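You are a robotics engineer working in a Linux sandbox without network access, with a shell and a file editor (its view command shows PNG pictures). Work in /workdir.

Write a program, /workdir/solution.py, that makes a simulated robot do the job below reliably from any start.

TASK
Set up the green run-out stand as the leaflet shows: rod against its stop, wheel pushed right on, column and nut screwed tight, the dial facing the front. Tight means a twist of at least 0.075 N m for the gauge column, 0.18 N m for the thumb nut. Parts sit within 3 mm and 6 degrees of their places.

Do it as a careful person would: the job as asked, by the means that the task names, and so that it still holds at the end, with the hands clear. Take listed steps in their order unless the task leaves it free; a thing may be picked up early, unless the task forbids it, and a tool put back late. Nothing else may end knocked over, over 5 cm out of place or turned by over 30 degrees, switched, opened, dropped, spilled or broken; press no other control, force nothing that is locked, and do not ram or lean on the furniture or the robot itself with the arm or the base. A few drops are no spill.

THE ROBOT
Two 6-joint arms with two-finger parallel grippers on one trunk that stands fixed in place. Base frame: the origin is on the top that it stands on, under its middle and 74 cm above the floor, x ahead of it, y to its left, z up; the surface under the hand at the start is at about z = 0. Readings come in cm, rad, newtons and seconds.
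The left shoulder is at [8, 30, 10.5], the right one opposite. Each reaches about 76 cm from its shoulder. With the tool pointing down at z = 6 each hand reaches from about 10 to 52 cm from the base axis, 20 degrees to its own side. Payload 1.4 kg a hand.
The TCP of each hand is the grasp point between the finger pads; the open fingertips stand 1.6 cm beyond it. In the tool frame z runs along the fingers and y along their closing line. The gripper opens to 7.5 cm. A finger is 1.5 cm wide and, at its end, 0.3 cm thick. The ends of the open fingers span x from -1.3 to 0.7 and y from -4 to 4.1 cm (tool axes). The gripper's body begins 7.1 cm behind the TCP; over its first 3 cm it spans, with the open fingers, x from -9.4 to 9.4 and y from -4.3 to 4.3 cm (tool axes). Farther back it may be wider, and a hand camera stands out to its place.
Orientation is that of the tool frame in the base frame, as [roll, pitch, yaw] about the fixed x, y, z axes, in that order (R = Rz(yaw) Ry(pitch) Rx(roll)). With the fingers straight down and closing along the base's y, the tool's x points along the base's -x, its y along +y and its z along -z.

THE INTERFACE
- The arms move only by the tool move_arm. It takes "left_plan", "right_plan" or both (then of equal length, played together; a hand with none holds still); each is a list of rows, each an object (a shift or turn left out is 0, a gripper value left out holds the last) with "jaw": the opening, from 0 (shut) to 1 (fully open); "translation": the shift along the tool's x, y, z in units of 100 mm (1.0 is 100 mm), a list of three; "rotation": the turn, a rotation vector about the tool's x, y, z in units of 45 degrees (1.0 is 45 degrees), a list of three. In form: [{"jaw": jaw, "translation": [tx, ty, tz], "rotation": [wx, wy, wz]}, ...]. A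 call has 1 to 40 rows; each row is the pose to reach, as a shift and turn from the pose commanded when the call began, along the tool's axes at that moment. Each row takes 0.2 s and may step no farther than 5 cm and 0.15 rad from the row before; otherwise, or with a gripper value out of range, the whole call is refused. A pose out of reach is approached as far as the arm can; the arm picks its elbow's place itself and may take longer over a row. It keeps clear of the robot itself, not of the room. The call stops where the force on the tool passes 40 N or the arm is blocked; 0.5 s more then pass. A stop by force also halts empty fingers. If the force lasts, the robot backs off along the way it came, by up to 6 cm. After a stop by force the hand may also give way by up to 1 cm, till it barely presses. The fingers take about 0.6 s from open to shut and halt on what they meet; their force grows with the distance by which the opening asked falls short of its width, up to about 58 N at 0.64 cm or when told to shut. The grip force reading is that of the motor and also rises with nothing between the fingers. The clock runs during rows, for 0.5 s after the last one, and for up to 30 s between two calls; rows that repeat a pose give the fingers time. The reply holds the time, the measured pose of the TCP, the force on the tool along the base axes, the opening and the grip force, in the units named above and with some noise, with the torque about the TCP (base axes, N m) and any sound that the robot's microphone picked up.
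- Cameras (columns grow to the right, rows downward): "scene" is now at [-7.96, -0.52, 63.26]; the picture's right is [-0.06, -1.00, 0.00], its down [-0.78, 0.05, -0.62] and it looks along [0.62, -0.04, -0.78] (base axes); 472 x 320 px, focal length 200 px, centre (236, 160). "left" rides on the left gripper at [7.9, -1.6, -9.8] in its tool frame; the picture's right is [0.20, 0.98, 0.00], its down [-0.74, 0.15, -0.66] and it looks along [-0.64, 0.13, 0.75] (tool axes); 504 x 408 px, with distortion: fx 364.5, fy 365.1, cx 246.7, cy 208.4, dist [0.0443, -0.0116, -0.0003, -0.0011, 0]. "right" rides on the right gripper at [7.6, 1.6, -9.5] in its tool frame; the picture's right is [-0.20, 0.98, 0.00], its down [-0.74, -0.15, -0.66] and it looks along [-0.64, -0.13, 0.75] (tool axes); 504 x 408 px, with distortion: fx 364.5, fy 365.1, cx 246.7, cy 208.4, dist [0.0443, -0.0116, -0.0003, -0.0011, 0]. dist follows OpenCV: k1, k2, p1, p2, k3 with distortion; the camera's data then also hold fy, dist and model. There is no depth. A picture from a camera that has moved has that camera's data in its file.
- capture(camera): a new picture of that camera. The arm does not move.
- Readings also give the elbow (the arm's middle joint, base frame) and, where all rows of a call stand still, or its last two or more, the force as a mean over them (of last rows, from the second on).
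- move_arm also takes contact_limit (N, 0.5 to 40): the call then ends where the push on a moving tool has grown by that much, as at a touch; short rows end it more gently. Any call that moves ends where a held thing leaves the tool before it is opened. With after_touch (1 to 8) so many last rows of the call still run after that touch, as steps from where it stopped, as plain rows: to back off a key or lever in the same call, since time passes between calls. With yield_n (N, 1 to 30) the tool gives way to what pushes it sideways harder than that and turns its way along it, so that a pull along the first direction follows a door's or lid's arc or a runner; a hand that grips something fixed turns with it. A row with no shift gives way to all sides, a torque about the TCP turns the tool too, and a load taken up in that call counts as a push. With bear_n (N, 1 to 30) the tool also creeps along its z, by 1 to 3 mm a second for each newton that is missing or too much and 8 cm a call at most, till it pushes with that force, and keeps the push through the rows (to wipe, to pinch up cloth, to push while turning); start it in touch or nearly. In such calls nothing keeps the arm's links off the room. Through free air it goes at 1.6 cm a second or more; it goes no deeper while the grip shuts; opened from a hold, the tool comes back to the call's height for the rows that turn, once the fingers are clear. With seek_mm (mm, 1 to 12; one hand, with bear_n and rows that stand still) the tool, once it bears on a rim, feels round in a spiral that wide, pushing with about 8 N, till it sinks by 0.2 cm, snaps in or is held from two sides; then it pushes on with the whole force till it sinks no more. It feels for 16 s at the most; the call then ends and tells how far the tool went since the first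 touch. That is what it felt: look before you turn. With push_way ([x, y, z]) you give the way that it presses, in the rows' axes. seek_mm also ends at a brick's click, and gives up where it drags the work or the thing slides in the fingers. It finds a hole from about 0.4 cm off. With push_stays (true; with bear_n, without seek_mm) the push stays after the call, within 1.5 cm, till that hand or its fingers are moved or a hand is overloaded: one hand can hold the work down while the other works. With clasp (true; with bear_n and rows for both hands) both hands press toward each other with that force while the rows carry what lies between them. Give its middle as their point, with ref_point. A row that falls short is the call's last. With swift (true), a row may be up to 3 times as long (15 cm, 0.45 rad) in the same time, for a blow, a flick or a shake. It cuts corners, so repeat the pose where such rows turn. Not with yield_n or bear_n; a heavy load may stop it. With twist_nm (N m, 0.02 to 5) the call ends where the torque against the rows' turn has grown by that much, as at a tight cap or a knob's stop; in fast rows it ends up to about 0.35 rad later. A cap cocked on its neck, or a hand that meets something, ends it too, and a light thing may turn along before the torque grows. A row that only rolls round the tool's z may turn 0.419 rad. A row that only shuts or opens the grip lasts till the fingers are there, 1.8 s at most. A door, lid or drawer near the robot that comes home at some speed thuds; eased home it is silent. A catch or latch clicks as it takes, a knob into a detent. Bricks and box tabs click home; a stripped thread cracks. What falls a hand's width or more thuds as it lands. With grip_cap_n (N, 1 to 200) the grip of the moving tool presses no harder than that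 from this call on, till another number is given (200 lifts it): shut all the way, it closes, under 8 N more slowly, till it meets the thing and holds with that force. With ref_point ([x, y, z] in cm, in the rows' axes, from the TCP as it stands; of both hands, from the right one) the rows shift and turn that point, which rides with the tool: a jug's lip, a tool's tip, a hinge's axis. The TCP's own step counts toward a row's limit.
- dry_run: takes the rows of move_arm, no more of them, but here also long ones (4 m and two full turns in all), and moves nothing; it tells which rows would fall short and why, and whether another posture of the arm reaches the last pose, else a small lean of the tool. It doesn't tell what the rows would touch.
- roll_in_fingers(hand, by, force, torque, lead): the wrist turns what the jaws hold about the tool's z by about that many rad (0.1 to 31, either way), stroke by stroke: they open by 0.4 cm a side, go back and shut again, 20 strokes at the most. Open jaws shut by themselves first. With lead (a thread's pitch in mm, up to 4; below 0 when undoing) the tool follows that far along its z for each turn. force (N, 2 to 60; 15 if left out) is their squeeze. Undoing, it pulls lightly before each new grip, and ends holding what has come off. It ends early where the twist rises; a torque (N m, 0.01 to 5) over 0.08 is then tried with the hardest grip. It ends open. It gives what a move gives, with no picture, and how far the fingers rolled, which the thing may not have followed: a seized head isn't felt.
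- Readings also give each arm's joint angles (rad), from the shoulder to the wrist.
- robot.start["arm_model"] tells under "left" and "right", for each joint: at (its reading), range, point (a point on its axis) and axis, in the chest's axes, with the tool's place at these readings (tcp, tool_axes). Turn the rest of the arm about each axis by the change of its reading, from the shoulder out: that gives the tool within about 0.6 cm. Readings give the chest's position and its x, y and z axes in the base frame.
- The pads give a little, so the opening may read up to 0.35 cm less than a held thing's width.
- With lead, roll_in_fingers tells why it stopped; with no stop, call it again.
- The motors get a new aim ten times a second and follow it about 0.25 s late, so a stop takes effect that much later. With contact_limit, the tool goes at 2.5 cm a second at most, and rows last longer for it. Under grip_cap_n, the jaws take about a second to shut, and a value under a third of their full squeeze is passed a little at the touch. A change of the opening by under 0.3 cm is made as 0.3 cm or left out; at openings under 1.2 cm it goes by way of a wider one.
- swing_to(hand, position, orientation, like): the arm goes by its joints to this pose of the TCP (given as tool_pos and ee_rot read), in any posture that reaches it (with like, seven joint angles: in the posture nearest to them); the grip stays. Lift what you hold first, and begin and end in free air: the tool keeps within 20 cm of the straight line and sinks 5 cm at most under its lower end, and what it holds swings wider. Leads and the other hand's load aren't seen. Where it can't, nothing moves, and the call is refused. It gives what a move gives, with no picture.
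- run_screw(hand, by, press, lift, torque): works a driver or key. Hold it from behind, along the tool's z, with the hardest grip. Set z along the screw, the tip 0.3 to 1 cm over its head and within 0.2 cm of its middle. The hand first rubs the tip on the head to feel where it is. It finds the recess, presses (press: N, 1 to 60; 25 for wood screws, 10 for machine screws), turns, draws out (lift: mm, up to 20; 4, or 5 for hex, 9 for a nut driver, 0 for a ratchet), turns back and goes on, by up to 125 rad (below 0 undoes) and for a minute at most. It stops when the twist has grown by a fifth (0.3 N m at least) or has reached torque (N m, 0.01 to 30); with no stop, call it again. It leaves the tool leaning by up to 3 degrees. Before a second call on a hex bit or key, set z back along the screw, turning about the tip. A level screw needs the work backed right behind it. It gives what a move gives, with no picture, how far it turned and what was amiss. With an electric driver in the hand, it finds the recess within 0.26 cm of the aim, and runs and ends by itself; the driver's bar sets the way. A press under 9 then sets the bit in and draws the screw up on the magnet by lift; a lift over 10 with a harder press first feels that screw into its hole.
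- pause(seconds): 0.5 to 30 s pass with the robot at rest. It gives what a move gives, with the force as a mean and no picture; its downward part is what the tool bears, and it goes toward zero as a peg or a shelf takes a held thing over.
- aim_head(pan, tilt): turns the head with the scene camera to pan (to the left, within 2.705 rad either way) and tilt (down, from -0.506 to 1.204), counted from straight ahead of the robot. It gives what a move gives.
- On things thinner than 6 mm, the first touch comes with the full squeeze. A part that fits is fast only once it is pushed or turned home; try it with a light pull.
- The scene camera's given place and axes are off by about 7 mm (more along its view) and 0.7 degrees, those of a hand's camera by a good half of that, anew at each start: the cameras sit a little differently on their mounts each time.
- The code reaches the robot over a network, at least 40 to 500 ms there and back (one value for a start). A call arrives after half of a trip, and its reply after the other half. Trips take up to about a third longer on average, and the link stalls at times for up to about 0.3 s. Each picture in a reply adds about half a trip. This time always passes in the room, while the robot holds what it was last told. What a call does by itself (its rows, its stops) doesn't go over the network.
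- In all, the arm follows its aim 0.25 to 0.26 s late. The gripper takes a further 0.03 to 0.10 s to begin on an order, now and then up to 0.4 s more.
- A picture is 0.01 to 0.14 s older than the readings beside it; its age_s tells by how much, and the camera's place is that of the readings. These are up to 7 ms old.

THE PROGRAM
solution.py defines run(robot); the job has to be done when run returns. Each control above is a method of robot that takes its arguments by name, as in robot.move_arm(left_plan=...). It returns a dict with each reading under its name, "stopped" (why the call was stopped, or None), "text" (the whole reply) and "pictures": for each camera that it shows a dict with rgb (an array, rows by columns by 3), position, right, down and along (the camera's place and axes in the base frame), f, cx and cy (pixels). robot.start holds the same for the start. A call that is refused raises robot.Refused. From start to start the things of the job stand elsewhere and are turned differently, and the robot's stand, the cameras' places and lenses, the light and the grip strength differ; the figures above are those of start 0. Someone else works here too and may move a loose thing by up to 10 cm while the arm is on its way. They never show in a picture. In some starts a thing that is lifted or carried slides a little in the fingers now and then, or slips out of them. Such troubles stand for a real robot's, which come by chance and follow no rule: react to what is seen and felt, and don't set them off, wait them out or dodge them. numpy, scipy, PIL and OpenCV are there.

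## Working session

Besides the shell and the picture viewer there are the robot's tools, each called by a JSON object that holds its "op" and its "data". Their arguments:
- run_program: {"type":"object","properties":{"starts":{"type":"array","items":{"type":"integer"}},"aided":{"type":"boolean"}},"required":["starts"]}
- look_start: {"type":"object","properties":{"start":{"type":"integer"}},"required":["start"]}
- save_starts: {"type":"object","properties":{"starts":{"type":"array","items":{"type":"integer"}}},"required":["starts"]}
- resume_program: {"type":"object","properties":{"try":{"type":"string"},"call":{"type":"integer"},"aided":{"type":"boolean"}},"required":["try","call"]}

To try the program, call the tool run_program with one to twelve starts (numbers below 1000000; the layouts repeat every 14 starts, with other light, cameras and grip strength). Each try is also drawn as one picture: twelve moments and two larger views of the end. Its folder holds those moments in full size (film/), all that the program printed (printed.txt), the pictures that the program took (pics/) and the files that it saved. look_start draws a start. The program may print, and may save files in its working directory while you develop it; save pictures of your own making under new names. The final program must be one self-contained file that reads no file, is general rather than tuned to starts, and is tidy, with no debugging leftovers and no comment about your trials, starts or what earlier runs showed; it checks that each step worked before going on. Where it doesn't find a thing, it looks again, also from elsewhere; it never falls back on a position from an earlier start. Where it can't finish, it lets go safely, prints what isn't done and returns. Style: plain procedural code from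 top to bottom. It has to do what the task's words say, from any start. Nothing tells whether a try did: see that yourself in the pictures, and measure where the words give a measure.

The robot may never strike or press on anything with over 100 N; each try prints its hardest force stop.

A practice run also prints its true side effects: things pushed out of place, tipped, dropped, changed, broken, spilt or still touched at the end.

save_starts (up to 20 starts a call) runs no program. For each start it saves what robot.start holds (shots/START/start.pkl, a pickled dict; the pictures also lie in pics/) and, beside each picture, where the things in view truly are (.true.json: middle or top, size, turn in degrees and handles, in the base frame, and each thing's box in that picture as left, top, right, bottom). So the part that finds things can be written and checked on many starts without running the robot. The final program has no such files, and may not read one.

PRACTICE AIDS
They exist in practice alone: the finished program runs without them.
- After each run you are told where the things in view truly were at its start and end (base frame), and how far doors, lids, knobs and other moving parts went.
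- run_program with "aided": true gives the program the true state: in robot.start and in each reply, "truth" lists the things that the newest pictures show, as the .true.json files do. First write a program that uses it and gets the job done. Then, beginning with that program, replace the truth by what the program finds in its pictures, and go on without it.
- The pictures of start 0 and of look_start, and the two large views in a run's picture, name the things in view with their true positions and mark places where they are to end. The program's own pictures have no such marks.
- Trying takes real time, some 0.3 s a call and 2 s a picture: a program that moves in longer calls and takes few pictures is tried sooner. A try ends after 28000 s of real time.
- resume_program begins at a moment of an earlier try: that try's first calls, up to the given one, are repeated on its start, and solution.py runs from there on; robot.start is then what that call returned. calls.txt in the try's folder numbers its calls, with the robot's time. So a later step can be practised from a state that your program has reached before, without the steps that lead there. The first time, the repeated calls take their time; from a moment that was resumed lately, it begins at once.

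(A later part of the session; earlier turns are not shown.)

```bash
cd /workdir && cat src/s1*.py src/s2*.py src/s3*.py
```

```text
"""Set up the run-out stand as its leaflet shows.

The hand cameras find the stand, and the stand then serves as the target that
calibrates both arms. Every part is found by matching its edges, picked up, measured
in the hand, steered onto its seat under both cameras and checked there.

Lengths are in cm. Poses are 4 x 4 matrices in the stand's frame: the origin is on
the table under the middle of the steel plate, x runs to the back, y to the left.
"""
import cv2
import numpy as np
from scipy.spatial import ConvexHull
from scipy.spatial.transform import Rotation

cv2.setNumThreads(1)
X, Y, Z = np.eye(3)
SAME = np.eye(4)
SIDE = {"left": 1.0, "right": -1.0}
OTHER = {"left": "right", "right": "left"}
RANDOM = np.random.default_rng(0)


class Trouble(Exception):
    """A step did not go as planned."""


# ---------------------------------------------------------------- poses

def frame(axes=np.eye(3), place=(0, 0, 0)):
    axes, place = np.asarray(axes, float), np.asarray(place, float)
    pose = np.zeros(np.broadcast_shapes(axes.shape[:-2], place.shape[:-1]) + (4, 4))
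    pose[..., :3, :3], pose[..., :3, 3], pose[..., 3, 3] = axes, place, 1
    return pose


def at(x, y, z=0):
    return frame(place=np.stack(np.broadcast_arrays(x, y, z), -1))


def turn(axis, angle):
    """The turn about a unit axis, for one angle or many."""
    angle = np.asarray(angle, float)[..., None, None]
    x, y, z = axis
    cross = np.array([[0, -z, y], [z, 0, -x], [-y, x, 0]])
    return frame(np.eye(3) + np.sin(angle) * cross + (1 - np.cos(angle)) * (cross @ cross))


def inv(pose):
    axes = np.swapaxes(pose[..., :3, :3], -1, -2)
    return frame(axes, -(axes @ pose[..., :3, 3:])[..., 0])


def apply(pose, points):
    points = np.asarray(points)
    place = pose[..., None, :3, 3] if pose.ndim > 2 and points.ndim > 1 else pose[..., :3, 3]
    return points @ np.swapaxes(pose[..., :3, :3], -1, -2) + place


def twist(step):
    """The pose that shifts by step[:3] and turns by the rotation vector step[3:]."""
    step = np.asarray(step, float)
    return frame(Rotation.from_rotvec(step[..., 3:6]).as_matrix(), step[..., :3])


def untwist(pose):
    return np.concatenate([pose[..., :3, 3], Rotation.from_matrix(pose[..., :3, :3]).as_rotvec()], -1)


def length(vectors):
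    return np.linalg.norm(vectors, axis=-1)


def unit(vectors):
    return vectors / np.maximum(length(vectors), 1e-12)[..., None]


def grid(*axes):
    return np.stack(np.meshgrid(*axes, indexing="ij"), -1).reshape(-1, len(axes))


def around(count):
    return np.arange(count) * 2 * np.pi / count


def between(start, end, count):
    """Poses on the straight way from start to end, the end included."""
    share = np.arange(1, count + 1)[:, None] / count
    return start @ twist(share * untwist(inv(start) @ end))


# ---------------------------------------------------------------- the arms' joints

LOW = np.array([-2.583, -1.536, 0.39, -1.536, 0.035, -2.059])
HIGH = np.array([3.019, 2.059, 3.054, 1.536, 3.107, 2.059])
UPPER_ARM, FOREARM, WRIST, TOOL = 26.4, (-6, 0, 24.5), 7.4, (4.4, 0, 16.63)
FLEX = np.array([0, 0.0009, 0.0009, 0.01, 0.015, 0])  # in rad per N m
DOWN = frame(np.diag([-1.0, 1, -1]))

ARM = {}  # for each hand: its calibration, its last readings and what it holds


def chain(hand, q):
    """The frames of the links and of the tool, seen from the arm's foot."""
    side = SIDE[hand]
    links = [at(0, 0, 10.5) @ turn(Z, -side * q[..., 0])]
    for offset, axis, angle in (((2, 0, 0), Y, q[..., 1]), ((0, 0, UPPER_ARM), Y, q[..., 2]),
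                                (FOREARM, Y, q[..., 3]), ((0, 0, WRIST), X, side * (np.pi / 2 - q[..., 4])),
                                ((0, 0, 0), Z, -side * q[..., 5])):
        links.append(links[-1] @ at(*offset) @ turn(axis, angle))
    return links + [links[-1] @ at(*TOOL)]


def solve(hand, pose):
    """The joint angles for a tool pose seen from the arm's foot; a straight elbow if it is too far."""
    side = SIDE[hand]
    wrist = pose[..., :3, 3] - pose[..., :3, :3] @ np.array(TOOL) - (0, 0, 10.5)
    swing = np.arctan2(wrist[..., 1], wrist[..., 0])
    local = turn(Z, -swing) @ pose
    pitch = np.arctan2(local[..., 0, 2], local[..., 2, 2]) % (2 * np.pi)
    lean = -np.arcsin(np.clip(local[..., 1, 2], -1, 1))
    rest = turn(X, -lean) @ turn(Y, -pitch) @ local
    out = length(wrist[..., :2]) - 2 - WRIST * np.sin(pitch)
    up = wrist[..., 2] - WRIST * np.cos(pitch)
    first, second = UPPER_ARM, length(FOREARM)
    bend = np.arccos(np.clip((out ** 2 + up ** 2 - first ** 2 - second ** 2) / (2 * first * second), -1, 1))
    shoulder = np.arctan2(out, up) - np.arctan2(second * np.sin(bend), first + second * np.cos(bend))
    elbow = bend + np.arctan2(-FOREARM[0], FOREARM[2])
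    return np.stack([-side * swing, shoulder, elbow, pitch - shoulder - elbow, np.pi / 2 - side * lean,
                     -side * np.arctan2(rest[..., 1, 0], rest[..., 0, 0])], -1)


def foot(hand):
    return at(6, 30 * SIDE[hand])


def sag(q):
    """How far the joints give under the arm's weight without their readings showing it."""
    shoulder, elbow, pitch = np.moveaxis(np.cumsum(q[..., 1:4], -1), -1, 0)
    wrist = (0.85 + 0.44 * np.sin(q[..., 4])) * np.sin(pitch)
    forearm = wrist + 4.3 * np.sin(elbow) - 1.35 * np.cos(elbow)
    torques = [0 * wrist, forearm + 7.6 * np.sin(shoulder), forearm, wrist, -0.5 * np.cos(pitch) * np.cos(q[..., 4]), 0 * wrist]
    return np.stack(torques, -1) * FLEX


def tool_at(hand, q):
    """Where the tool truly is when the joints read q."""
    arm = ARM[hand]
    return arm["foot"] @ chain(hand, q + arm["offset"] + sag(q))[-1] @ arm["tip"]


def joints_for(hand, pose):
    """What the joints read when the tool truly is at a pose."""
    arm = ARM[hand]
    q = solve(hand, inv(arm["foot"]) @ pose @ inv(arm["tip"])) - arm["offset"]
    return q - sag(q)


def true_joints(hand, q):
    """How the arm stands on its true base when the joints read q."""
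    arm = ARM[hand]
    return solve(hand, inv(arm["base"]) @ tool_at(hand, q) @ inv(arm["tip"]))


def leeway(hand, q):
    """How far the joints are from the nearest limit, as read and in truth, and the wrist from over the foot."""
    both = np.array([q, true_joints(hand, q)])
    shoulder, elbow, pitch = np.moveaxis(np.cumsum(both[..., 1:4], -1), -1, 0)
    out = 2 + UPPER_ARM * np.sin(shoulder) + FOREARM[2] * np.sin(elbow) + FOREARM[0] * np.cos(elbow) + WRIST * np.sin(pitch)
    return np.minimum(np.minimum(both - LOW, HIGH - both).min(-1), (out - 8) / 40).min(0)


def tool(hand):
    return tool_at(hand, ARM[hand]["q"])


# ---------------------------------------------------------------- shapes
# A shape holds points on its edges with their directions, cones whose outlines
# depend on the viewpoint, and convex solids that hide things and are in the way.

def shape(points=(), directions=(), faces=np.zeros(6), cones=(), solids=(), pose=SAME):
    points = apply(pose, np.reshape(points, (-1, 3)))
    planes, bounds = [], []
    for corners in (apply(pose, solid) for solid in solids):
        sides = ConvexHull(corners).equations
        sides = sides[np.unique(sides.round(4) + 0, axis=0, return_index=True)[1]]
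        planes.append(np.resize(sides, (20, 4)))
        middle = (corners.min(0) + corners.max(0)) / 2
        bounds.append([*middle, length(corners - middle).max()])
    cones = [[*apply(pose, z0 * Z), *apply(pose, z1 * Z), r0, r1] for r0, z0, r1, z1 in cones]
    return {"points": points, "directions": np.reshape(directions, (-1, 3)) @ pose[:3, :3].T,
            "faces": np.tile(faces, (len(points), 1)), "cones": np.reshape(cones, (-1, 8)),
            "planes": np.reshape(planes, (-1, 20, 4)), "bounds": np.reshape(bounds, (-1, 4))}


def join(*shapes):
    return {key: np.concatenate([each[key] for each in shapes]) for key in shapes[0]}


def solids(form, pose=SAME):
    """The solids of a shape that stands at a pose."""
    return {"planes": form["planes"] @ inv(pose),
            "bounds": np.c_[apply(pose, form["bounds"][:, :3]), form["bounds"][:, 3]]}


def line(start, end, step=0.3, faces=np.zeros(6)):
    """A straight edge. Given the normals of its two faces, it counts only as an outline."""
    way = np.subtract(end, start)
    count = max(1, int(round(length(way), 1) / step + 0.01))
    return shape(start + np.outer((np.arange(count) + 0.5) / count, way), np.tile(unit(way), (count, 1)), faces)


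def circle(radius, z, count):
    return apply(turn(Z, around(count)), (radius, 0, z))


def ring(radius, z, pose=SAME):
    count = int(np.clip(round(radius, 1) * 20 + 0.1, 12, 48))
    return shape(circle(radius, z, count), np.cross(Z, circle(1, 0, count)), pose=pose)


def lathe(profile, pose=SAME, smooth=()):
    """A turned body from (radius, z) pairs; those listed as smooth show no ring."""
    cones = [(*a, *b) for a, b in zip(profile, profile[1:]) if abs(a[1] - b[1]) > 1e-6]
    bodies = [np.r_[circle(0.98 * r0, z0, 16), circle(0.98 * r1, z1, 16)] for r0, z0, r1, z1 in cones
              if z1 - z0 > 1.1 * abs(r1 - r0)]
    rings = [ring(radius, z, pose) for i, (radius, z) in enumerate(profile) if i not in smooth]
    return join(shape(cones=cones, solids=bodies, pose=pose), *rings)


def prism(outline, z0, z1, pose=SAME, step=0.3, pieces=(slice(None),)):
    """An outline drawn out along z; pieces name the corners of its convex parts."""
    low, high = (apply(pose, [(*corner, z) for corner in outline]) for z in (z0, z1))
    pairs = [*zip(low, np.roll(low, 1, 0)), *zip(high, np.roll(high, 1, 0)), *zip(low, high)]
    return join(shape(solids=[np.r_[low[i], high[i]] for i in pieces]), *[line(a, b, step) for a, b in pairs])


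def box(x0, x1, y0, y1, z0, z1, pose=SAME, step=0.3):
    return prism([(x0, y0), (x1, y0), (x1, y1), (x0, y1)], z0, z1, pose, step)


def slab(x, half_x, half_y, height, chamfer):
    """A plate on the table with chamfered edges."""
    edges, corners = [], []
    for out, far, wide in ((X, half_x, half_y), (-X, half_x, half_y), (Y, half_y, half_x), (-Y, half_y, half_x)):
        along = np.cross(Z, out) * (wide - chamfer)
        for reach, z, faces in ((far - chamfer, height, np.r_[Z, out + Z]), (far, height - chamfer, np.r_[out + Z, out]),
                                (far, chamfer, np.r_[out, out - Z])):
            middle = x * X + reach * out + z * Z
            edges.append(line(middle - along, middle + along, 0.6, faces))
            corners += [middle - along, middle + along]
    return join(shape(solids=[corners]), *edges)


def edges(form, eye):
    """Edge points and directions of a shape seen from eye (in the shape's frame), outlines included."""
    points, directions = [form["points"]], [form["directions"]]
    for cone in form["cones"]:
        low, high, (r0, r1) = cone[:3], cone[3:6], cone[6:]
        height, axis = length(high - low), unit(high - low)
        level = (eye - low) @ axis
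        out = eye - low - level * axis
        near = np.clip((r0 + (r1 - r0) * level / height) / max(length(out), 1e-6), -1, 1)
        count = int(np.clip(round(height, 1) / 0.25 + 0.01, 1, 32))
        for side in (1, -1):
            radial = near * unit(out) + side * np.sqrt(1 - near ** 2) * np.cross(axis, unit(out))
            start, end = low + r0 * radial, high + r1 * radial
            points.append(start + np.outer((np.arange(count) + 0.5) / count, end - start))
            directions.append(np.tile(unit(end - start), (count, 1)))
    return np.concatenate(points), np.concatenate(directions)


def hidden(bodies, eye, points, slack=0.1):
    """Which points lie behind more than a sliver of any solid."""
    ways, far = unit(points - eye), length(points - eye)
    centres, radii = bodies["bounds"][:, :3] - eye, bodies["bounds"][:, 3]
    along = ways @ centres.T
    ray, body = np.nonzero(((centres ** 2).sum(1) - along ** 2 < radii ** 2) & (along - radii < far[:, None]))
    outside = (bodies["planes"] @ np.r_[eye, 1])[body]
    rate = np.einsum("nkj,nj->nk", bodies["planes"][body, :, :3], ways[ray])
    cross = -outside / np.where(np.abs(rate) < 1e-7, 1e-7, rate)
    enter = np.where(rate <= -1e-7, cross, 0).max(1, initial=0)
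    leave = np.where(rate > -1e-7, cross, 1e9).min(1, initial=1e9)
    result = np.zeros(len(points), bool)
    result[ray[np.minimum(leave, far[ray]) - enter > slack]] = True
    return result


def gaps(bodies, points, radii, most=3.0):
    """For each ball, the distance to the nearest solid, counted up to most."""
    flat, sizes = points.reshape(-1, 3), np.broadcast_to(radii, points.shape[:-1]).ravel()
    result, squares = np.full(len(flat), most), (flat ** 2).sum(1)
    low, high = flat.min(0) - sizes.max() - most, flat.max(0) + sizes.max() + most
    for planes, (*centre, radius) in zip(bodies["planes"], bodies["bounds"]):
        if length(np.clip(centre, low, high) - centre) < radius:
            near = np.nonzero(squares - 2 * flat @ centre + np.dot(centre, centre) < (sizes + radius + most) ** 2)[0]
            distance = (planes[:, :3] @ flat[near].T + planes[:, 3:]).max(0) - sizes[near]
            result[near] = np.minimum(result[near], distance)
    return result.reshape(points.shape[:-1])


# ---------------------------------------------------------------- the robot's body

OPEN, NARROW = 7.5, 0.6
# Sections of a finger: z, from x, to x, thickness.
FINGER = np.array([(1.6, -0.45, 0.59, 0.28), (0.16, -1.75, 0.6, 0.53), (-1.2, -2.97, 0.61, 0.76),
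                   (-3.3, -5, 0.63, 1.65), (-5.2, -9.4, 0.7, 2.4), (-7.1, -9.4, 0.95, 2.4)])
FINGER_SOLID = shape(solids=[[(x, y, z) for z, x0, x1, thick in FINGER[i:i + 2] for x in (x0 - 0.1, x1 + 0.05)
                              for y in (-0.03, thick + 0.08)] for i in range(5)])
MIRROR = frame(np.diag([1.0, -1, 1]))
BALL_SIDES = unit(ConvexHull([np.roll((0, a, b * 1.618), k) for a in (1, -1) for b in (1, -1)
                              for k in range(3)]).equations[:, :3])
# Balls (x, y, z, radius) in the frames of the links; the last ones, in the left tool's frame.
LINK_BALLS = {0: [(0, 0, -8, 3.8), (1, 0, -1, 5)],
              1: [(0, 0, z, 4.3) for z in (5, 10.5, 16, 21.5)],
              2: [(0, 0, 0, 5.2)] + [(-6, 0, z, 3.8) for z in (2, 7, 12, 16.5, 21, 24.5)],
              3: [(-2, 0, 3.7, 3.8), (-3, 0, 7.4, 3.8), (1, 0, 7.4, 3.8)],
              6: [(-4.4, 0, -12.5, 3.5), (0.5, 0, -11.5, 1.6), (3, -0.6, -12, 1.4), (5.5, -1.2, -12, 1.4)]
              + [(x, y, -9, 2.1) for x in (-7.5, -4.4, -1.2) for y in (-3.9, -1.3, 1.3, 3.9)]
              + [(x, y, z, 1.55) for x, z in ((9.4, -10), (7.8, -11.4)) for y in (-2.8, -0.7)]}
SHOULDER_BALLS, CAMERA_BALLS = 6, 4


def section_balls(z):
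    x0, x1, thick = (np.interp(-z, -FINGER[:, 0], FINGER[:, i]) for i in (1, 2, 3))
    count = int((x1 - x0 - thick) / max(0.55, 0.75 * thick)) + 2
    return [(x, side * thick / 2, z, thick / 2) for x in np.linspace(x0 + thick / 2, x1 - thick / 2, count) for side in (1, -1)]


FINGER_BALLS = np.concatenate([section_balls(z) for z in (1.45, 0.95, 0.35, -0.35, -1.2, -2.1, -3.1, -4.2, -5.8)])


def finger_balls(opening):
    """Centres, in the tool's frame, of the balls that make up the fingers, for one opening or many."""
    return FINGER_BALLS[:, :3] + np.multiply.outer(opening, np.outer(np.sign(FINGER_BALLS[:, 1]), Y / 2))


def arm_balls(hand, q):
    """Centres and radii of the balls that make up an arm, without its fingers."""
    arm = ARM[hand]
    links = [arm["base"] @ link for link in chain(hand, true_joints(hand, q))]
    links[6] = links[6] @ arm["tip"] @ (SAME if hand == "left" else MIRROR)
    centres = [apply(links[i], np.array(balls)[:, :3]) for i, balls in LINK_BALLS.items()]
    return np.concatenate(centres, -2), np.concatenate([np.array(balls)[:, 3] for balls in LINK_BALLS.values()])


def ball_solids(centres, radii):
    offsets = -centres @ BALL_SIDES.T - radii[:, None]
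    return {"planes": np.dstack([np.broadcast_to(BALL_SIDES, (len(radii), 20, 3)), offsets]),
            "bounds": np.c_[centres, 1.26 * radii]}


def finger_solids(pose, opening):
    return join(*[solids(FINGER_SOLID, pose @ flip @ at(0, opening / 2)) for flip in (SAME, MIRROR)])


# ---------------------------------------------------------------- the things

PLATE = 2.2
DOWEL = [(0.29, PLATE), (0.29, PLATE + 0.8), (0.17, PLATE + 0.92)]
STAND_OUTLINE = join(slab(4, 9, 16.5, PLATE, 0.2),
                     *[line((3.4 * a, 10 * b, PLATE), (3.4 * b, -10 * a, PLATE), 0.4) for a in (1, -1) for b in (1, -1)])
STAND = join(STAND_OUTLINE,
             *[lathe(DOWEL, at(x, y), (1,)) for x in (-1.7, 1.7) for y in (-7, 7)],
             lathe([(1.02, PLATE), (1.02, PLATE + 1.53)], at(0, 13.35), (0,)),
             lathe([(0.36, PLATE), (0.36, PLATE + 1.12), (0.26, PLATE + 1.22)], at(7, 0), (1,)),
             lathe([(0.29, PLATE), (0.29, PLATE + 8.9), (0.17, PLATE + 9.1)], at(11.6, 0), (1,)),
             *[join(ring(0.73, 2.25, at(x, y)), shape(solids=[np.r_[circle(0.6, PLATE, 6), circle(0.6, 2.8, 6)]], pose=at(x, y)))
               for x in (-3.9, 11.9) for y in (-15.4, 15.4)])
MAST = lathe([(5.8, 0), (5.8, 5), (4.2, 9), (4.2, 60)])
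ARM_PLATE = join(box(-4, 4, -10.5, 10.5, 0, 0.3), box(-3, 3, -3, 3, 0, 6))
FEET = join(*[box(-4, 4, -10.5, 10.5, 0, 6, foot(hand)) for hand in SIDE])  # as the robot's own guard takes them
BEHIND_STAND = box(16, 45, -45, 45, 0, 28)  # kept clear until the leaflet has been found
UPRIGHT = turn(X, np.pi / 2)  # stands a drawing in x and y up into x and z
FLIP = turn(X, np.pi)


def vee(half, height, mouth, apex, thick, pose=SAME, foot=0.0):
    corners = [(half, foot), (half, height), (mouth, height), (0, apex), (-mouth, height), (-half, height), (-half, foot)]
    return prism(corners, -thick / 2, thick / 2, pose @ UPRIGHT, pieces=([0, 1, 2, 3, 6], [0, 3, 4, 5, 6]))


def frame_lines(y0, y1, v0, v1):
    """A rectangle on the leaflet's sloping face."""
    corners = apply(turn(Y, 0.524), [(0, y0, v0), (0, y1, v0), (0, y1, v1), (0, y0, v1)])
    return join(*[line(corners[i - 1], corners[i], 0.8) for i in range(4)])


def kind(form, colour, middle, skin, rests, step=0.3, twins=(), wobble=0.03, sure=0.5):
    """What is known of a kind of thing.

    Its colour is strongest at middle. The skin lists a colour, points that have it and the way they face.
    Rests are the ways it can lie, step is how finely it is searched for, twins are poses that look alike,
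    wobble is how far it may lean, and sure is the likeness that leaves no doubt.
    """
    points = np.concatenate([edges(form, 100 * eye)[0] for eye in np.eye(3) + 0.01])
    hull = points[np.unique((points / 0.5).round(), axis=0, return_index=True)[1]]
    rests = [at(0, 0, -apply(rest, points)[:, 2].min()) @ rest for rest in rests]
    return {"form": form, "hull": hull, "colour": colour, "middle": np.array(middle, float), "skin": skin,
            "rests": rests, "step": step, "twins": twins, "wobble": wobble, "sure": sure}


FACE = turn(Y, -np.pi / 2)  # from the dial's frame to one whose z leaves its face
VEE = kind(vee(2.8, 4.6, 1.8, 2.8, 2.6), "blue", (0, 0, 2),
           [("blue", grid([-2, -1, 1, 2], [-0.7, 0.7], [0.8, 2.4]), 0 * Z)],
           [SAME, UPRIGHT, turn(Y, np.pi / 2), FLIP], twins=[at(0, 0, 4.6) @ FLIP])
KIND = {
    "stand": {"form": STAND},
    "unknown": {"form": BEHIND_STAND},
    "leaflet": kind(join(shape(solids=[[(x, y, z) for x, z in ((0.2, 0), (15.4, 26.3), (19.3, 0)) for y in (-21, 21)]]),
                         frame_lines(-21, 21, 0.3, 30.3), frame_lines(-19.7, -10.5, 2.2, 7.2),
                         frame_lines(-10.1, 10.1, 1.05, 27.3), frame_lines(-20.2, 20.2, 9.75, 18.55)),
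                    "green", (2.35, -15.1, 4.07), [("green", apply(turn(Y, 0.524), grid([0], [-11.5, -13, -17, -18.5], [5.5, 6.5])), 0 * Z)],
                    [SAME], step=0.6, wobble=0.005),
    "cradle": kind(join(slab(0, 6, 10, 1, 0.2), vee(2.4, 3.3, 1.9, 1.4, 2.4, at(-3.2, -4), 1),
                        *[vee(1.03, 3.15, 0.85, 2.3, 1.2, at(3.5, y), 1) for y in (-7, 7)]),
                   "pale", (0, 0, 1), [("pale", grid([-4, 0], [0, 4, 8], [1]), 0 * Z)], [SAME], step=0.7,
                   twins=[turn(Z, np.pi)], wobble=0.005, sure=0.32),
    "board": kind(join(slab(0, 6.5, 4, 1, 0.2), lathe([(1.05, 1), (1.05, 2.6)], at(-4, 0)), ring(0.6, 2.6, at(-4, 0)),
                       lathe([(0.95, 1), (0.95, 5.6)], at(3.5, 0)), ring(0.45, 5.6, at(3.5, 0))),
                  "pale", (0, 0, 1), [("pale", grid([-5, 0, 5], [-2.7, 2.7], [1]), 0 * Z)], [SAME], step=0.5,
                  twins=[turn(Z, np.pi)], wobble=0.005),
    "vee": VEE,
    "second vee": VEE,
    "stop": kind(lathe([(0.49, 0), (0.49, 1.5), (0.79, 1.5), (0.79, 4.9), (0.63, 5.1)]), "red", (0, 0, 3.3),
                 [("red", grid([0], [0], [2, 2.6, 3.2, 3.8, 4.4]), 0 * Z)], [SAME, FLIP, UPRIGHT]),
    "rod": kind(lathe([(0.6, 0), (0.6, 21.5), (0.4, 21.5), (0.4, 23.8), (0.2, 24)], smooth=(3,)), "black", (0, 0, 22.8),
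                [("black", grid([0], [0], [22, 22.5, 23, 23.5]), 0 * Z)], [UPRIGHT], step=0.4, twins=[at(0, 0, 24) @ FLIP], wobble=0.005),
    "wheel": kind(join(lathe([(2, -0.9), (2, 0.9)]), *[ring(radius, z) for radius in (0.52, 0.9) for z in (-0.9, 0.9)]),
                  "black", (0, 0, 0), [("black", circle(1.5, 0, 10), 0 * Z)], [UPRIGHT, SAME]),
    "column": kind(join(lathe([(1.3, 0), (1.3, 2.18), (0.6, 2.18), (0.6, 8.2), (0.38, 8.33), (0.38, 10.2)]), ring(0.4, 0)),
                   "clutter", (0, 0, 1.5), [], [SAME, turn(X, 1.685)], step=0.35, sure=0.42),
    "sleeve": kind(join(lathe([(1.28, 0), (1.28, 5)]), ring(0.63, 0), ring(0.63, 5)), "yellow", (0, 0, 2.5),
                   [("yellow", np.r_[circle(0.9, 1, 5), circle(0.9, 4, 5)], 0 * Z)], [SAME, UPRIGHT]),
    "arm": kind(join(box(-8.1, 6, -1.1, 1.1, 0, 1.4, step=0.45), *[ring(radius, z, at(x, 0)) for z in (0, 1.4)
                                                          for x, radius in ((-7, 0.42), (0, 0.63), (4.6, 0.34))]),
                "orange", (-1.05, 0, 0.7), [("orange", grid([-7.8, -5, -3, 2, 3.5, 5.5], [-0.6, 0.6], [0.7]), 0 * Z)],
                [SAME, UPRIGHT], step=0.4, twins=[at(-2.1, 0) @ turn(Z, np.pi)], wobble=0.012),
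    "nut": kind(join(lathe([(0.87, 0), (0.87, 0.53), (1.39, 0.53), (1.39, 1.57)]), ring(0.48, 0), ring(0.48, 1.57)),
                "yellow", (0, 0, 1.05), [("yellow", circle(0.95, 1.05, 8), 0 * Z)], [SAME, FLIP, UPRIGHT],
                twins=[at(0, 0, 1.57) @ FLIP]),
    "dial": kind(join(lathe([(2.43, -1), (2.6, -0.83), (2.6, 0.88)], FACE), ring(2.66, 1.02, FACE), lathe([(0.28, 2.6), (0.28, 3.4)], smooth=(0,)),
                      lathe([(0.15, -7.45), (0.15, -5.9), (0.39, -5.7), (0.39, -3.2), (0.7, -3.2), (0.7, -2.55)], smooth=(0, 1))),
                 "black", (0, 0, 0), [(colour, apply(FACE, circle(1.5, z, 8)), -z * X) for colour, z in (("black", -1), ("plain", -1), ("printed", 1))],
                 [FACE, inv(FACE), turn(X, 1.23), turn(X, -1.23)], twins=np.r_[turn(X, around(48)), turn(X, around(48)) @ turn(Z, np.pi)], wobble=0.3),
}
FIXTURES = ("leaflet", "cradle", "board")
HOMES = {"rod": ("cradle", at(3.5, 12, 3.2) @ UPRIGHT), "wheel": ("cradle", at(-3.2, -4, 4.2) @ UPRIGHT)}
WHERE = {}  # the last known pose of every thing
```

```bash
cd /workdir && cat src/s4*.py src/s5*.py
```

```text
# ---------------------------------------------------------------- pictures

RECENT = []  # the few shots whose filtered images are kept


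def table_colour(shots):
    """The colour that the table has in some shots of one camera, which show more of it than of anything else."""
    pixels = 1.0 + np.concatenate([cv2.blur(shot["rgb"], (5, 5))[:260:5, ::5].reshape(-1, 3) for shot in shots])
    light = pixels[pixels[:, 1] > 0.6 * np.percentile(pixels[:, 1], 85)]
    greyness = light.min(1) / light.max(1)
    return np.median(light[greyness >= min(np.median(greyness), 0.68)], 0).astype(np.float32)


def filtered(shot, key):
    """A shot's colour gradients (in units of its grain), edge directions, or hue, saturation and value against the table."""
    images = shot["images"]
    if not images:
        RECENT.append(images)
        if len(RECENT) > 7:
            RECENT.pop(0).clear()
    if key not in images:
        if key == "gradient":
            smooth = cv2.GaussianBlur(shot["rgb"].astype(np.float32), (0, 0), 0.7)
            gx, gy = cv2.Scharr(smooth, -1, 1, 0, scale=1 / 32), cv2.Scharr(smooth, -1, 0, 1, scale=1 / 32)
            grain = max(float(np.median(length(gx[::4, ::4]))), 0.6)
            images[key] = gx / grain, gy / grain
        elif key == "hsv":
            smooth = cv2.GaussianBlur(shot["rgb"] / ARM[shot["hand"]]["table"], (0, 0), 0.9)
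            images[key] = cv2.split(cv2.cvtColor(smooth, cv2.COLOR_RGB2HSV))
        elif key == 0:
            gx, gy = filtered(shot, "gradient")
            xx, yy, xy = (np.einsum("ijk,ijk->ij", a, b) for a, b in ((gx, gx), (gy, gy), (gx, gy)))
            images[key] = np.dstack([xx - yy, 2 * xy]) / (xx + yy + 16)[..., None]
        else:
            images[key] = cv2.GaussianBlur(filtered(shot, 0), (0, 0), key)
    return images[key]


HUES = {"green": (130, 180, 0.15), "blue": (208, 250, 0.42), "red": (335, 9, 0.47), "orange": (9, 30, 0.47),
        "yellow": (30, 58, 0.38), "pale": (0, 60, 0.09)}  # from, to, least saturation


def coloured(shot, colour):
    """An image that is 1 where the shot has that colour."""
    kept = shot.setdefault("colours", {})
    if colour not in kept:
        hue, saturation, value = filtered(shot, "hsv")
        table = value[:260][((saturation < 0.08) & (abs(value - 1) < 0.3))[:260]]
        value = value / np.median(np.r_[table, np.ones(2000)])
        masks = {name: ((hue - low) % 360 < (high - low) % 360) & (saturation > least) & (value > 0.12)
                 for name, (low, high, least) in HUES.items()}
        masks["green"] &= value > 0.25
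        masks["pale"] &= (value > 0.85) & (saturation < 0.27)
        masks["black"] = (value < np.where(masks["green"], 0.3, 0.55)) & (saturation < 0.4)
        masks["printed"] = value + 0.6 * cv2.GaussianBlur(length(filtered(shot, 0)), (0, 0), 2.5) > 1.13
        masks["plain"] = ~masks["printed"]
        strong = filtered(shot, 0) * (length(filtered(shot, 0)) > 0.45)[..., None]
        masks["clutter"] = cv2.GaussianBlur(length(strong), (0, 0), 6) - length(cv2.GaussianBlur(strong, (0, 0), 6)) > 0.08
        kept.update({name: np.packbits(mask, 1) for name, mask in masks.items()})
    return np.unpackbits(kept[colour], 1).astype(np.float32)


def project(shot, points):
    """Pixels of points given in the camera's frame."""
    depth = np.maximum(points[..., 2], 0.5)
    x, y = points[..., 0] / depth, points[..., 1] / depth
    k1, k2, p1, p2 = map(float, shot["dist"][:4])
    r2 = np.minimum(x * x + y * y, 2)
    radial = 1 + r2 * (k1 + k2 * r2)
    return np.stack([shot["f"] * (x * radial + 2 * p1 * x * y + p2 * (r2 + 2 * x * x)) + shot["cx"],
                     shot["fy"] * (y * radial + p1 * (r2 + 2 * y * y) + 2 * p2 * x * y) + shot["cy"]], -1)


def framed(shot, points):
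    """Whether points given in the camera's frame fall inside the picture."""
    pixels = project(shot, points)
    return (points[..., 2] > 2) & (pixels > 3).all(-1) & (pixels < np.array(shot["rgb"].shape[1::-1]) - 4).all(-1)


def sample(image, pixels):
    pixels = pixels.astype(np.float32)
    return cv2.remap(image, pixels[..., 0], pixels[..., 1], cv2.INTER_LINEAR, borderMode=cv2.BORDER_REPLICATE)


def furniture(without=()):
    """The solids of everything known but the arms."""
    feet = [ARM[hand]["base"] for hand in SIDE]
    middle = (feet[0] @ at(-6, -30) + feet[1] @ at(-6, 30)) / 2
    return join(solids(MAST, at(*middle[:2, 3])), *[solids(ARM_PLATE, pose) for pose in feet],
                *[solids(KIND[name]["form"], pose) for name, pose in WHERE.items() if name not in without])


def screens(shot, without=()):
    """The solids that may hide things in a shot."""
    bodies = [furniture(without)]
    for hand, (q, opening) in shot["arms"].items():
        centres, radii = arm_balls(hand, q)
        pose = tool_at(hand, q)
        if hand == shot["hand"]:
            exact = shot["camera"] @ inv(ARM[hand]["mount"])
            centres, radii = apply(exact @ inv(pose), centres[:-CAMERA_BALLS]), radii[:-CAMERA_BALLS]
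            pose = exact
        bodies += [ball_solids(centres, radii), finger_solids(pose, opening)]
    return join(*bodies)


def in_sight(shot, points, bodies):
    """Whether a shot shows these points of the room."""
    seen = framed(shot, apply(inv(shot["camera"]), points))
    seen[seen] = ~hidden(bodies, shot["camera"][:3, 3], points[seen])
    return seen


def outline(shot, form, pose, bodies=None):
    """The edge points that show of a shape at a pose in the camera's frame, their pixels and normals."""
    eye = inv(pose)[:3, 3]
    points, directions = edges(form, eye)
    local = apply(pose, points)
    pixels = project(shot, local)
    along = project(shot, apply(pose, points + 0.01 * directions)) - pixels
    seen = framed(shot, local) & (length(along) > 0.002 * shot["f"] / np.maximum(local[:, 2], 1))
    ways = form["points"] - eye
    seen[:len(ways)] &= (ways * form["faces"][:, :3]).sum(1) * (ways * form["faces"][:, 3:]).sum(1) <= 0
    seen[seen] = ~hidden(form, eye, points[seen])
    if bodies is not None:
        seen[seen] = ~hidden(bodies, shot["camera"][:3, 3], apply(shot["camera"], local[seen]))
    return points[seen], pixels[seen], unit(along[seen])[:, ::-1] * (-1, 1)


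def nearest_edges(shot, pixels, normals, reach):
    """How far along its normal the likeliest edge lies from each pixel, and how strong it is."""
    steps = np.arange(-reach - 1, reach + 1.1, 0.5)
    across = pixels[:, None] + steps[:, None] * normals[:, None]
    along = (normals[:, ::-1] * (1, -1))[:, None]
    gx, gy = (sum(sample(image, across + k * along) for k in (-1.5, 0, 1.5)) / 3 for image in filtered(shot, "gradient"))
    nx, ny = normals[:, None, :1], normals[:, None, 1:]
    power = np.maximum(length(gx * nx + gy * ny) - length(gx * ny - gy * nx), 0)
    inner = power[:, 1:-1]
    score = ((inner >= power[:, :-2]) & (inner > power[:, 2:]) & (inner > 2)) * np.sqrt(inner)
    score = score * np.exp(-(steps[1:-1] / reach) ** 2)
    row, best = np.arange(len(pixels)), score.argmax(1)
    before, peak, after = (power[row, best + k] for k in range(3))
    offset = steps[best + 1] + 0.25 * (before - after) / np.minimum(before - 2 * peak + after, -1e-6)
    return offset, np.where(score[row, best] > 0, peak, 0)


def fit(terms, spread, reaches, x=None):
    """Adjust x, expected within spread of zero, till shapes lie on the edges of shots.

    A term is (shot, shape, function from x to the shape's pose in the camera, solids in the way).
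    Gives x, its information matrix and, for each term, the edge points that fit and that should show.
    """
    prior = np.diag(1 / np.square(spread))
    x = np.zeros(len(prior)) if x is None else x
    for reach in reaches:
        rows, misses, trust, counts = [np.zeros((0, len(x)))], [[]], [[]], []
        for shot, form, place, bodies in terms:
            points, pixels, normals = outline(shot, form, place(x), bodies)
            counts.append(len(points))
            if len(points):
                offset, strength = nearest_edges(shot, pixels, normals, reach)
                moved = project(shot, apply(np.array([place(x + step) for step in 1e-4 * np.eye(len(x))]), points))
                rows.append(((moved - pixels) * normals).sum(2).T / 1e-4)
                misses.append(np.where(strength > 0, -offset, 99))
                trust.append(np.minimum(strength / 8, 1))
        rows, misses, trust = (np.concatenate(each) for each in (rows, misses, trust))
        step = 0 * x
        for share in (2, 3, 4, 4, 5):
            weight = trust / (1 + ((misses + rows @ step) / max(reach / share, 0.5)) ** 2) ** 2 / max(reach / 3, 1) ** 2
            information = rows.T @ (rows * weight[:, None])
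            step = -np.linalg.solve(information + prior, rows.T @ (weight * misses) + prior @ x)
        x = x + step
    good = [each.sum() for each in np.split(np.abs(misses + rows @ step) < 1, np.cumsum(counts)[:-1])]
    return x, information, np.array(good), np.array(counts)


def agreement(shot, form, poses, bodies=None, blur=0):
    """How well a shape's edges match a shot at each of many poses in the camera's frame, all close to the first."""
    points, _, normals = outline(shot, form, poses[0], bodies)
    count = len(points)
    if count < 8:
        return np.zeros(len(poses)), 0
    points, normals = points[::count // 110 + 1], normals[::count // 110 + 1]
    found = sample(filtered(shot, blur), project(shot, apply(poses.astype(np.float32), points.astype(np.float32))))
    wanted = np.c_[normals[:, 0] ** 2 - normals[:, 1] ** 2, 2 * normals[:, 0] * normals[:, 1]]
    return found.reshape(len(poses), -1) @ wanted.ravel().astype(np.float32) / len(points), count
# ---------------------------------------------------------------- moving and looking

LINK = {}  # the robot
STIFFNESS = np.array([80, 80, 80, 15, 10, 10])  # of the joints, in N m per rad


def read_pose(reply, hand):
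    return frame(Rotation.from_euler("xyz", reply[hand + "_ee_rot"]).as_matrix(), reply[hand + "_tool_pos"])


def read_camera(picture):
    axes = np.array([picture["right"], picture["down"], picture["along"]]).T
    return frame(Rotation.from_matrix(axes).as_matrix(), picture["position"])


def take_in(reply):
    for hand, arm in ARM.items():
        arm.update(q=solve(hand, inv(foot(hand)) @ read_pose(reply, hand)), opening=reply[hand + "_grip_width"],
                   force=np.array(reply[hand + "_ft_force"]), torque=np.array(reply[hand + "_torque"]))
        if arm["holds"]:
            WHERE[arm["holds"]] = tool(hand) @ arm["grip"]


def snap(hand):
    """A new shot from the camera of a hand at rest."""
    picture = LINK["robot"].capture(camera=hand)["pictures"][hand]
    shot = {key: picture[key] for key in ("rgb", "f", "cx", "cy")}
    shot.update(fy=picture.get("fy", picture["f"]), dist=picture.get("dist", np.zeros(5)), hand=hand, images={},
                arms={name: (arm["q"], arm["opening"]) for name, arm in ARM.items()},
                camera=tool(hand) @ ARM[hand]["mount"])
    ARM[hand]["shot"] = shot
    DEV.shot(shot)  #dev
    return shot


def drive(hand, path, jaw=None, pressing=False):
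    """Play joint angles as rows. Unless pressing, the next move starts from where the arm has got to."""
    arm = ARM[hand]
    path = joint_path(hand, [arm["aim"], *path], 4.2)
    for first in range(0, len(path), 40):
        part = path[first:first + 40]
        steps = untwist(inv(chain(hand, arm["aim"])[-1]) @ chain(hand, part)[-1])
        rows = [{"translation": (step[:3] / 10).tolist(), "rotation": (step[3:] / (np.pi / 4)).tolist()} for step in steps]
        if jaw is not None:
            rows = [dict(row, jaw=float(np.clip(jaw / OPEN, 0, 1))) for row in rows]
        try:
            reply = LINK["robot"].move_arm(**{hand + "_plan": rows})
        except LINK["robot"].Refused as refusal:
            raise Trouble(f"the {hand} arm refused a move: {refusal}") from refusal
        take_in(reply)
        DEV.moved(hand, part, reply)  #dev
        arm["aim"], name = part[-1], arm["holds"]
        if name and arm["opening"] < 0.2:
            arm.update(holds=None, aim=arm["q"])
            WHERE[name] = at(*tool(hand)[:2, 3]) @ KIND[name]["rests"][0]
            raise Trouble(f"the {name} has slipped out of the fingers")
        if reply["stopped"] or "out of reach" in reply["text"]:
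            arm["aim"] = arm["q"]
            return reply
    if not pressing:
        arm["aim"] = arm["q"]
    return reply


def glide(hand, pose, step):
    """Move the tool in a straight line."""
    start = tool_at(hand, ARM[hand]["aim"])
    way = untwist(inv(start) @ pose)
    path = list(joints_for(hand, between(start, pose, int(max(length(way[:3]) / step, length(way[3:]) / 0.1)) + 1)))
    return drive(hand, path + path[-1:])


def settle(hand, pose, within, step=1.5):
    """Move the tool to a pose in free air and take out what the soft joints leave."""
    for _ in range(4):
        stopped = glide(hand, pose, step)["stopped"]
        miss = untwist(inv(pose) @ tool(hand))
        miss = max(length(miss[:3]), 6 * length(miss[3:]))
        if stopped or miss < within:
            break
    if miss > within + 0.5:
        raise Trouble(f"the {hand} hand is held back")


def strain(hand, q, point, force):
    """How far beyond q the soft joints have to aim for the tool to push at a point with a force."""
    local = apply(inv(tool_at(hand, q)), point)
    return (apply(tool_at(hand, q + 1e-4 * np.eye(6)), local) - point) @ force * 100 / STIFFNESS


def set_jaw(hand, opening):
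    drive(hand, [ARM[hand]["aim"]] * 4, jaw=opening, pressing=True)


def body_balls(hand, q, opening, load):
    """Centres and radii of the balls of an arm at many joint angles, with its fingers and its load."""
    centres, radii = arm_balls(hand, q)
    poses = tool_at(hand, q)
    return (np.concatenate([centres, apply(poses, finger_balls(opening)), apply(poses, load)], 1),
            np.r_[radii + 0.5, FINGER_BALLS[:, 3], np.zeros(len(load))])


def spacing(points, sizes, centres, radii):
    """For each of many sets of balls, the least gap to some other balls."""
    squares = (points ** 2).sum(2)[..., None] - 2 * points @ centres.T + (centres ** 2).sum(1)
    return (np.sqrt(np.maximum(squares, 0)) - sizes[:, None] - radii).min((1, 2))


def guard(hand, q, opening):
    """The room that the robot's own guard, which goes by the readings, leaves a hand at many joint angles."""
    links = [foot(hand) @ link for link in chain(hand, q)]
    palm = np.array(LINK_BALLS[6]) * (1, SIDE[hand], 1, 1)
    points = np.concatenate([apply(links[6], palm[:, :3]), apply(links[6], finger_balls(opening))], 1)
    sizes = np.r_[palm[:, 3], FINGER_BALLS[:, 3] + 0.35]
    rooms = [length(points - apply(links[i], ball[:3])[:, None]) - sizes - ball[3] - 0.7 for i in (0, 1) for ball in LINK_BALLS[i]]
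    return np.min([gaps(FEET, points, sizes), *rooms], (0, 2))


def clearance(hand, q, opening, bodies, load=np.zeros((0, 3)), shun="booked"):
    """The room left round an arm at joint angles q, with points of a load in the tool's frame.

    Of the other arm it shuns just the "foot", the "arm" as it stands, or also where that is "booked" to go.
    """
    q = np.atleast_2d(q)
    centres, radii = body_balls(hand, q, opening, load)
    points, sizes, beyond = centres[:, SHOULDER_BALLS:], radii[SHOULDER_BALLS:], SHOULDER_BALLS + len(LINK_BALLS[2])
    room = np.minimum(np.minimum(gaps(bodies, points, sizes), points[..., 2] - sizes).min(1), guard(hand, q, opening))
    for ball in range(SHOULDER_BALLS):
        room = np.minimum(room, (length(centres[:, beyond:] - centres[:, ball, None]) - radii[beyond:]).min(1) - radii[ball] + 0.5)
    other = ARM[OTHER[hand]]
    for posture in [other["q"], *other["booked"]][:None if shun == "booked" else 1]:
        centres, radii = body_balls(OTHER[hand], posture[None], other["opening"], load_of(OTHER[hand])[::4])
        margins = np.where(np.arange(len(radii)) < len(LINK_BALLS[0]), 0, -99 if shun == "foot" else 2.5)
        room = np.minimum(room, spacing(points, sizes, centres[0], radii + margins))
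    return room


def load_of(hand):
    name = ARM[hand]["holds"]
    return apply(ARM[hand]["grip"], KIND[name]["hull"]) if name else np.zeros((0, 3))


def joint_path(hand, stops, step):
    """Joint angles through some stops, so close that the tool moves by less than step between them."""
    path = []
    for start, end in zip(stops, stops[1:]):
        poses = chain(hand, np.linspace(start, end, 9))[-1]
        moves = untwist(inv(poses[:-1]) @ poses[1:])
        count = int(max(8 * length(moves[:, :3]).max(), 240 * length(moves[:, 3:]).max(), 30 * abs(end - start).max()) / step) + 1
        path += list(np.linspace(start, end, count + 1)[1:])


def route(hand, goal):
    """Stops on a free way to some joint angles; it keeps high, as loose things may have been moved."""
    arm = ARM[hand]
    start, opening, load, bodies = arm["q"], arm["opening"], load_of(hand), furniture((arm["holds"],))
    ends = clearance(hand, [start, goal], opening, bodies, load, "arm")
    if ends[1] < -0.4:
        return None
    lowest = np.r_[load, [(0, 0, 1.6), (-9.4, 0, -6.5), (10, 0, -8.5)]]

    def cost(stops):
        path = np.concatenate([np.linspace(a, b, 7) for a, b in zip(stops, stops[1:])])
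        poses = tool_at(hand, path)
        low = np.maximum(11.5 - apply(poses, lowest)[..., 2].min(1), 0)
        return (length(np.diff(path, axis=0)) + 0.02 * length(np.diff(poses[:, :2, 3], axis=0)) * low[1:]).sum()

    def is_free(stops):
        path = joint_path(hand, stops, 2.0)
        away = np.minimum(*[length(path - end) * 5 + min(room, 1) - 0.15 for end, room in zip((start, goal), ends)])
        return (leeway(hand, path).min() > min(leeway(hand, start), 0) - 0.01
                and (clearance(hand, path, opening, bodies, load, "arm") > np.minimum(away, 1.5)).all())

    def raised(q):
        lifts = [(0, -a, -b, 0, 0, 0) for a, b in ((0.15, 0), (0.3, 0), (0.1, 0.25), (0.3, 0.3))]
        return [[]] + [[np.clip(q + lift, LOW + 0.1, HIGH - 0.1)] for lift in lifts]

    ways = [[start, *a, *b, goal] for a in raised(start) for b in raised(goal)]
    for attempt in range(4):
        for stops in sorted(ways, key=cost):
            if is_free(stops):
                return stops
        ways = []
        for _ in range(30):
            share = np.sort(RANDOM.uniform(0, 1, (1 + attempt, 1)), 0)
            via = start + share * (goal - start) + RANDOM.normal((0, -0.3, -0.1, 0, 0, 0), 0.35, (1 + attempt, 6))
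            ways.append([start, *raised(start)[RANDOM.integers(3)], *np.clip(via, LOW + 0.12, HIGH - 0.12),
                         *raised(goal)[RANDOM.integers(3)], goal])
    return None


def travel(hand, goal, jaw=None):
    """Take an arm to some joint angles by a free way; whether it got there."""
    stops = route(hand, goal)
    if stops is None:
        DEV.say("no route", hand, goal)  #dev
        return False
    path = list(joint_path(hand, [ARM[hand]["aim"]] + stops[1:], 3.2 if ARM[hand]["holds"] else 4.0))
    before = ([ARM[hand]["aim"]] + path)[-2]
    reply = drive(hand, path[:-1] + [before + share * (goal - before) for share in (0.6, 0.9, 1, 1)], jaw=jaw)
    if reply["stopped"]:
        raise Trouble(f"the {hand} arm was stopped on its way: {reply['stopped']}")
    return abs(ARM[hand]["q"] - goal).max() < 0.12


def park(hand):
    """Draw an arm back to its own side, high above the table."""
    for swing in (0.0, -0.4, -0.8, -1.3, 0.4):
        goal = np.array([swing, -0.35, 1.45, 1.3, np.pi / 2, 0])
        room = clearance(hand, goal, ARM[hand]["opening"], furniture((ARM[hand]["holds"],)), load_of(hand))[0]
        if room > 2 and (length(goal - ARM[hand]["q"]) < 0.1 or travel(hand, goal)):
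            return


def viewpoints(hand, targets, near, far, steep, lowest, opening=NARROW, askew=0.0, most=60):
    """Random joint angles, in reach and clear of things, from which the camera faces one of some targets.

    The target shows within askew of the spot just past the fingertips, under a slope whose sine is at least steep.
    """
    count, targets = 12000, np.atleast_2d(targets)
    targets = targets[RANDOM.integers(len(targets), size=count)]
    way = targets - ARM[hand]["foot"][:3, 3]
    swing, lean, pitch, spin = RANDOM.uniform((-1.2, -1.1, -0.7, -np.pi), (1.2, 1.1, 1.2, np.pi), (count, 4)).T
    poses = turn(Z, np.arctan2(way[:, 1], way[:, 0]) + swing) @ turn(X, lean) @ turn(Y, -pitch) @ DOWN @ turn(Z, spin)
    sight = unit((0, -0.27, 1) + RANDOM.uniform(-askew, askew, (count, 3)) * (1, 0.5, 0))
    spot = apply(ARM[hand]["mount"], RANDOM.uniform(near, far, (count, 1)) * sight)
    poses[:, :3, 3] = targets - (poses[:, :3, :3] @ spot[..., None])[..., 0]
    slope = unit((poses @ ARM[hand]["mount"])[:, :3, 3] - targets)[:, 2]
    q = joints_for(hand, poses[(slope > steep) & (poses[:, 2, 3] > lowest)])
    q, free = q[leeway(hand, q) > 0.06], []
    for first in range(0, len(q), 150):
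        if len(free) < most:
            free += list(q[first:first + 150][clearance(hand, q[first:first + 150], opening, furniture()) > 2])
    return np.reshape(free[:most], (-1, 6))


def pretend(hand, q, shot, opening=None):
    """What a shot like this one would cover if it were taken at other joint angles."""
    arms = {name: (arm["q"], arm["opening"]) for name, arm in ARM.items()}
    arms[hand] = q, ARM[hand]["opening"] if opening is None else opening
    return dict(shot, hand=hand, arms=arms, camera=tool_at(hand, q) @ ARM[hand]["mount"])
```

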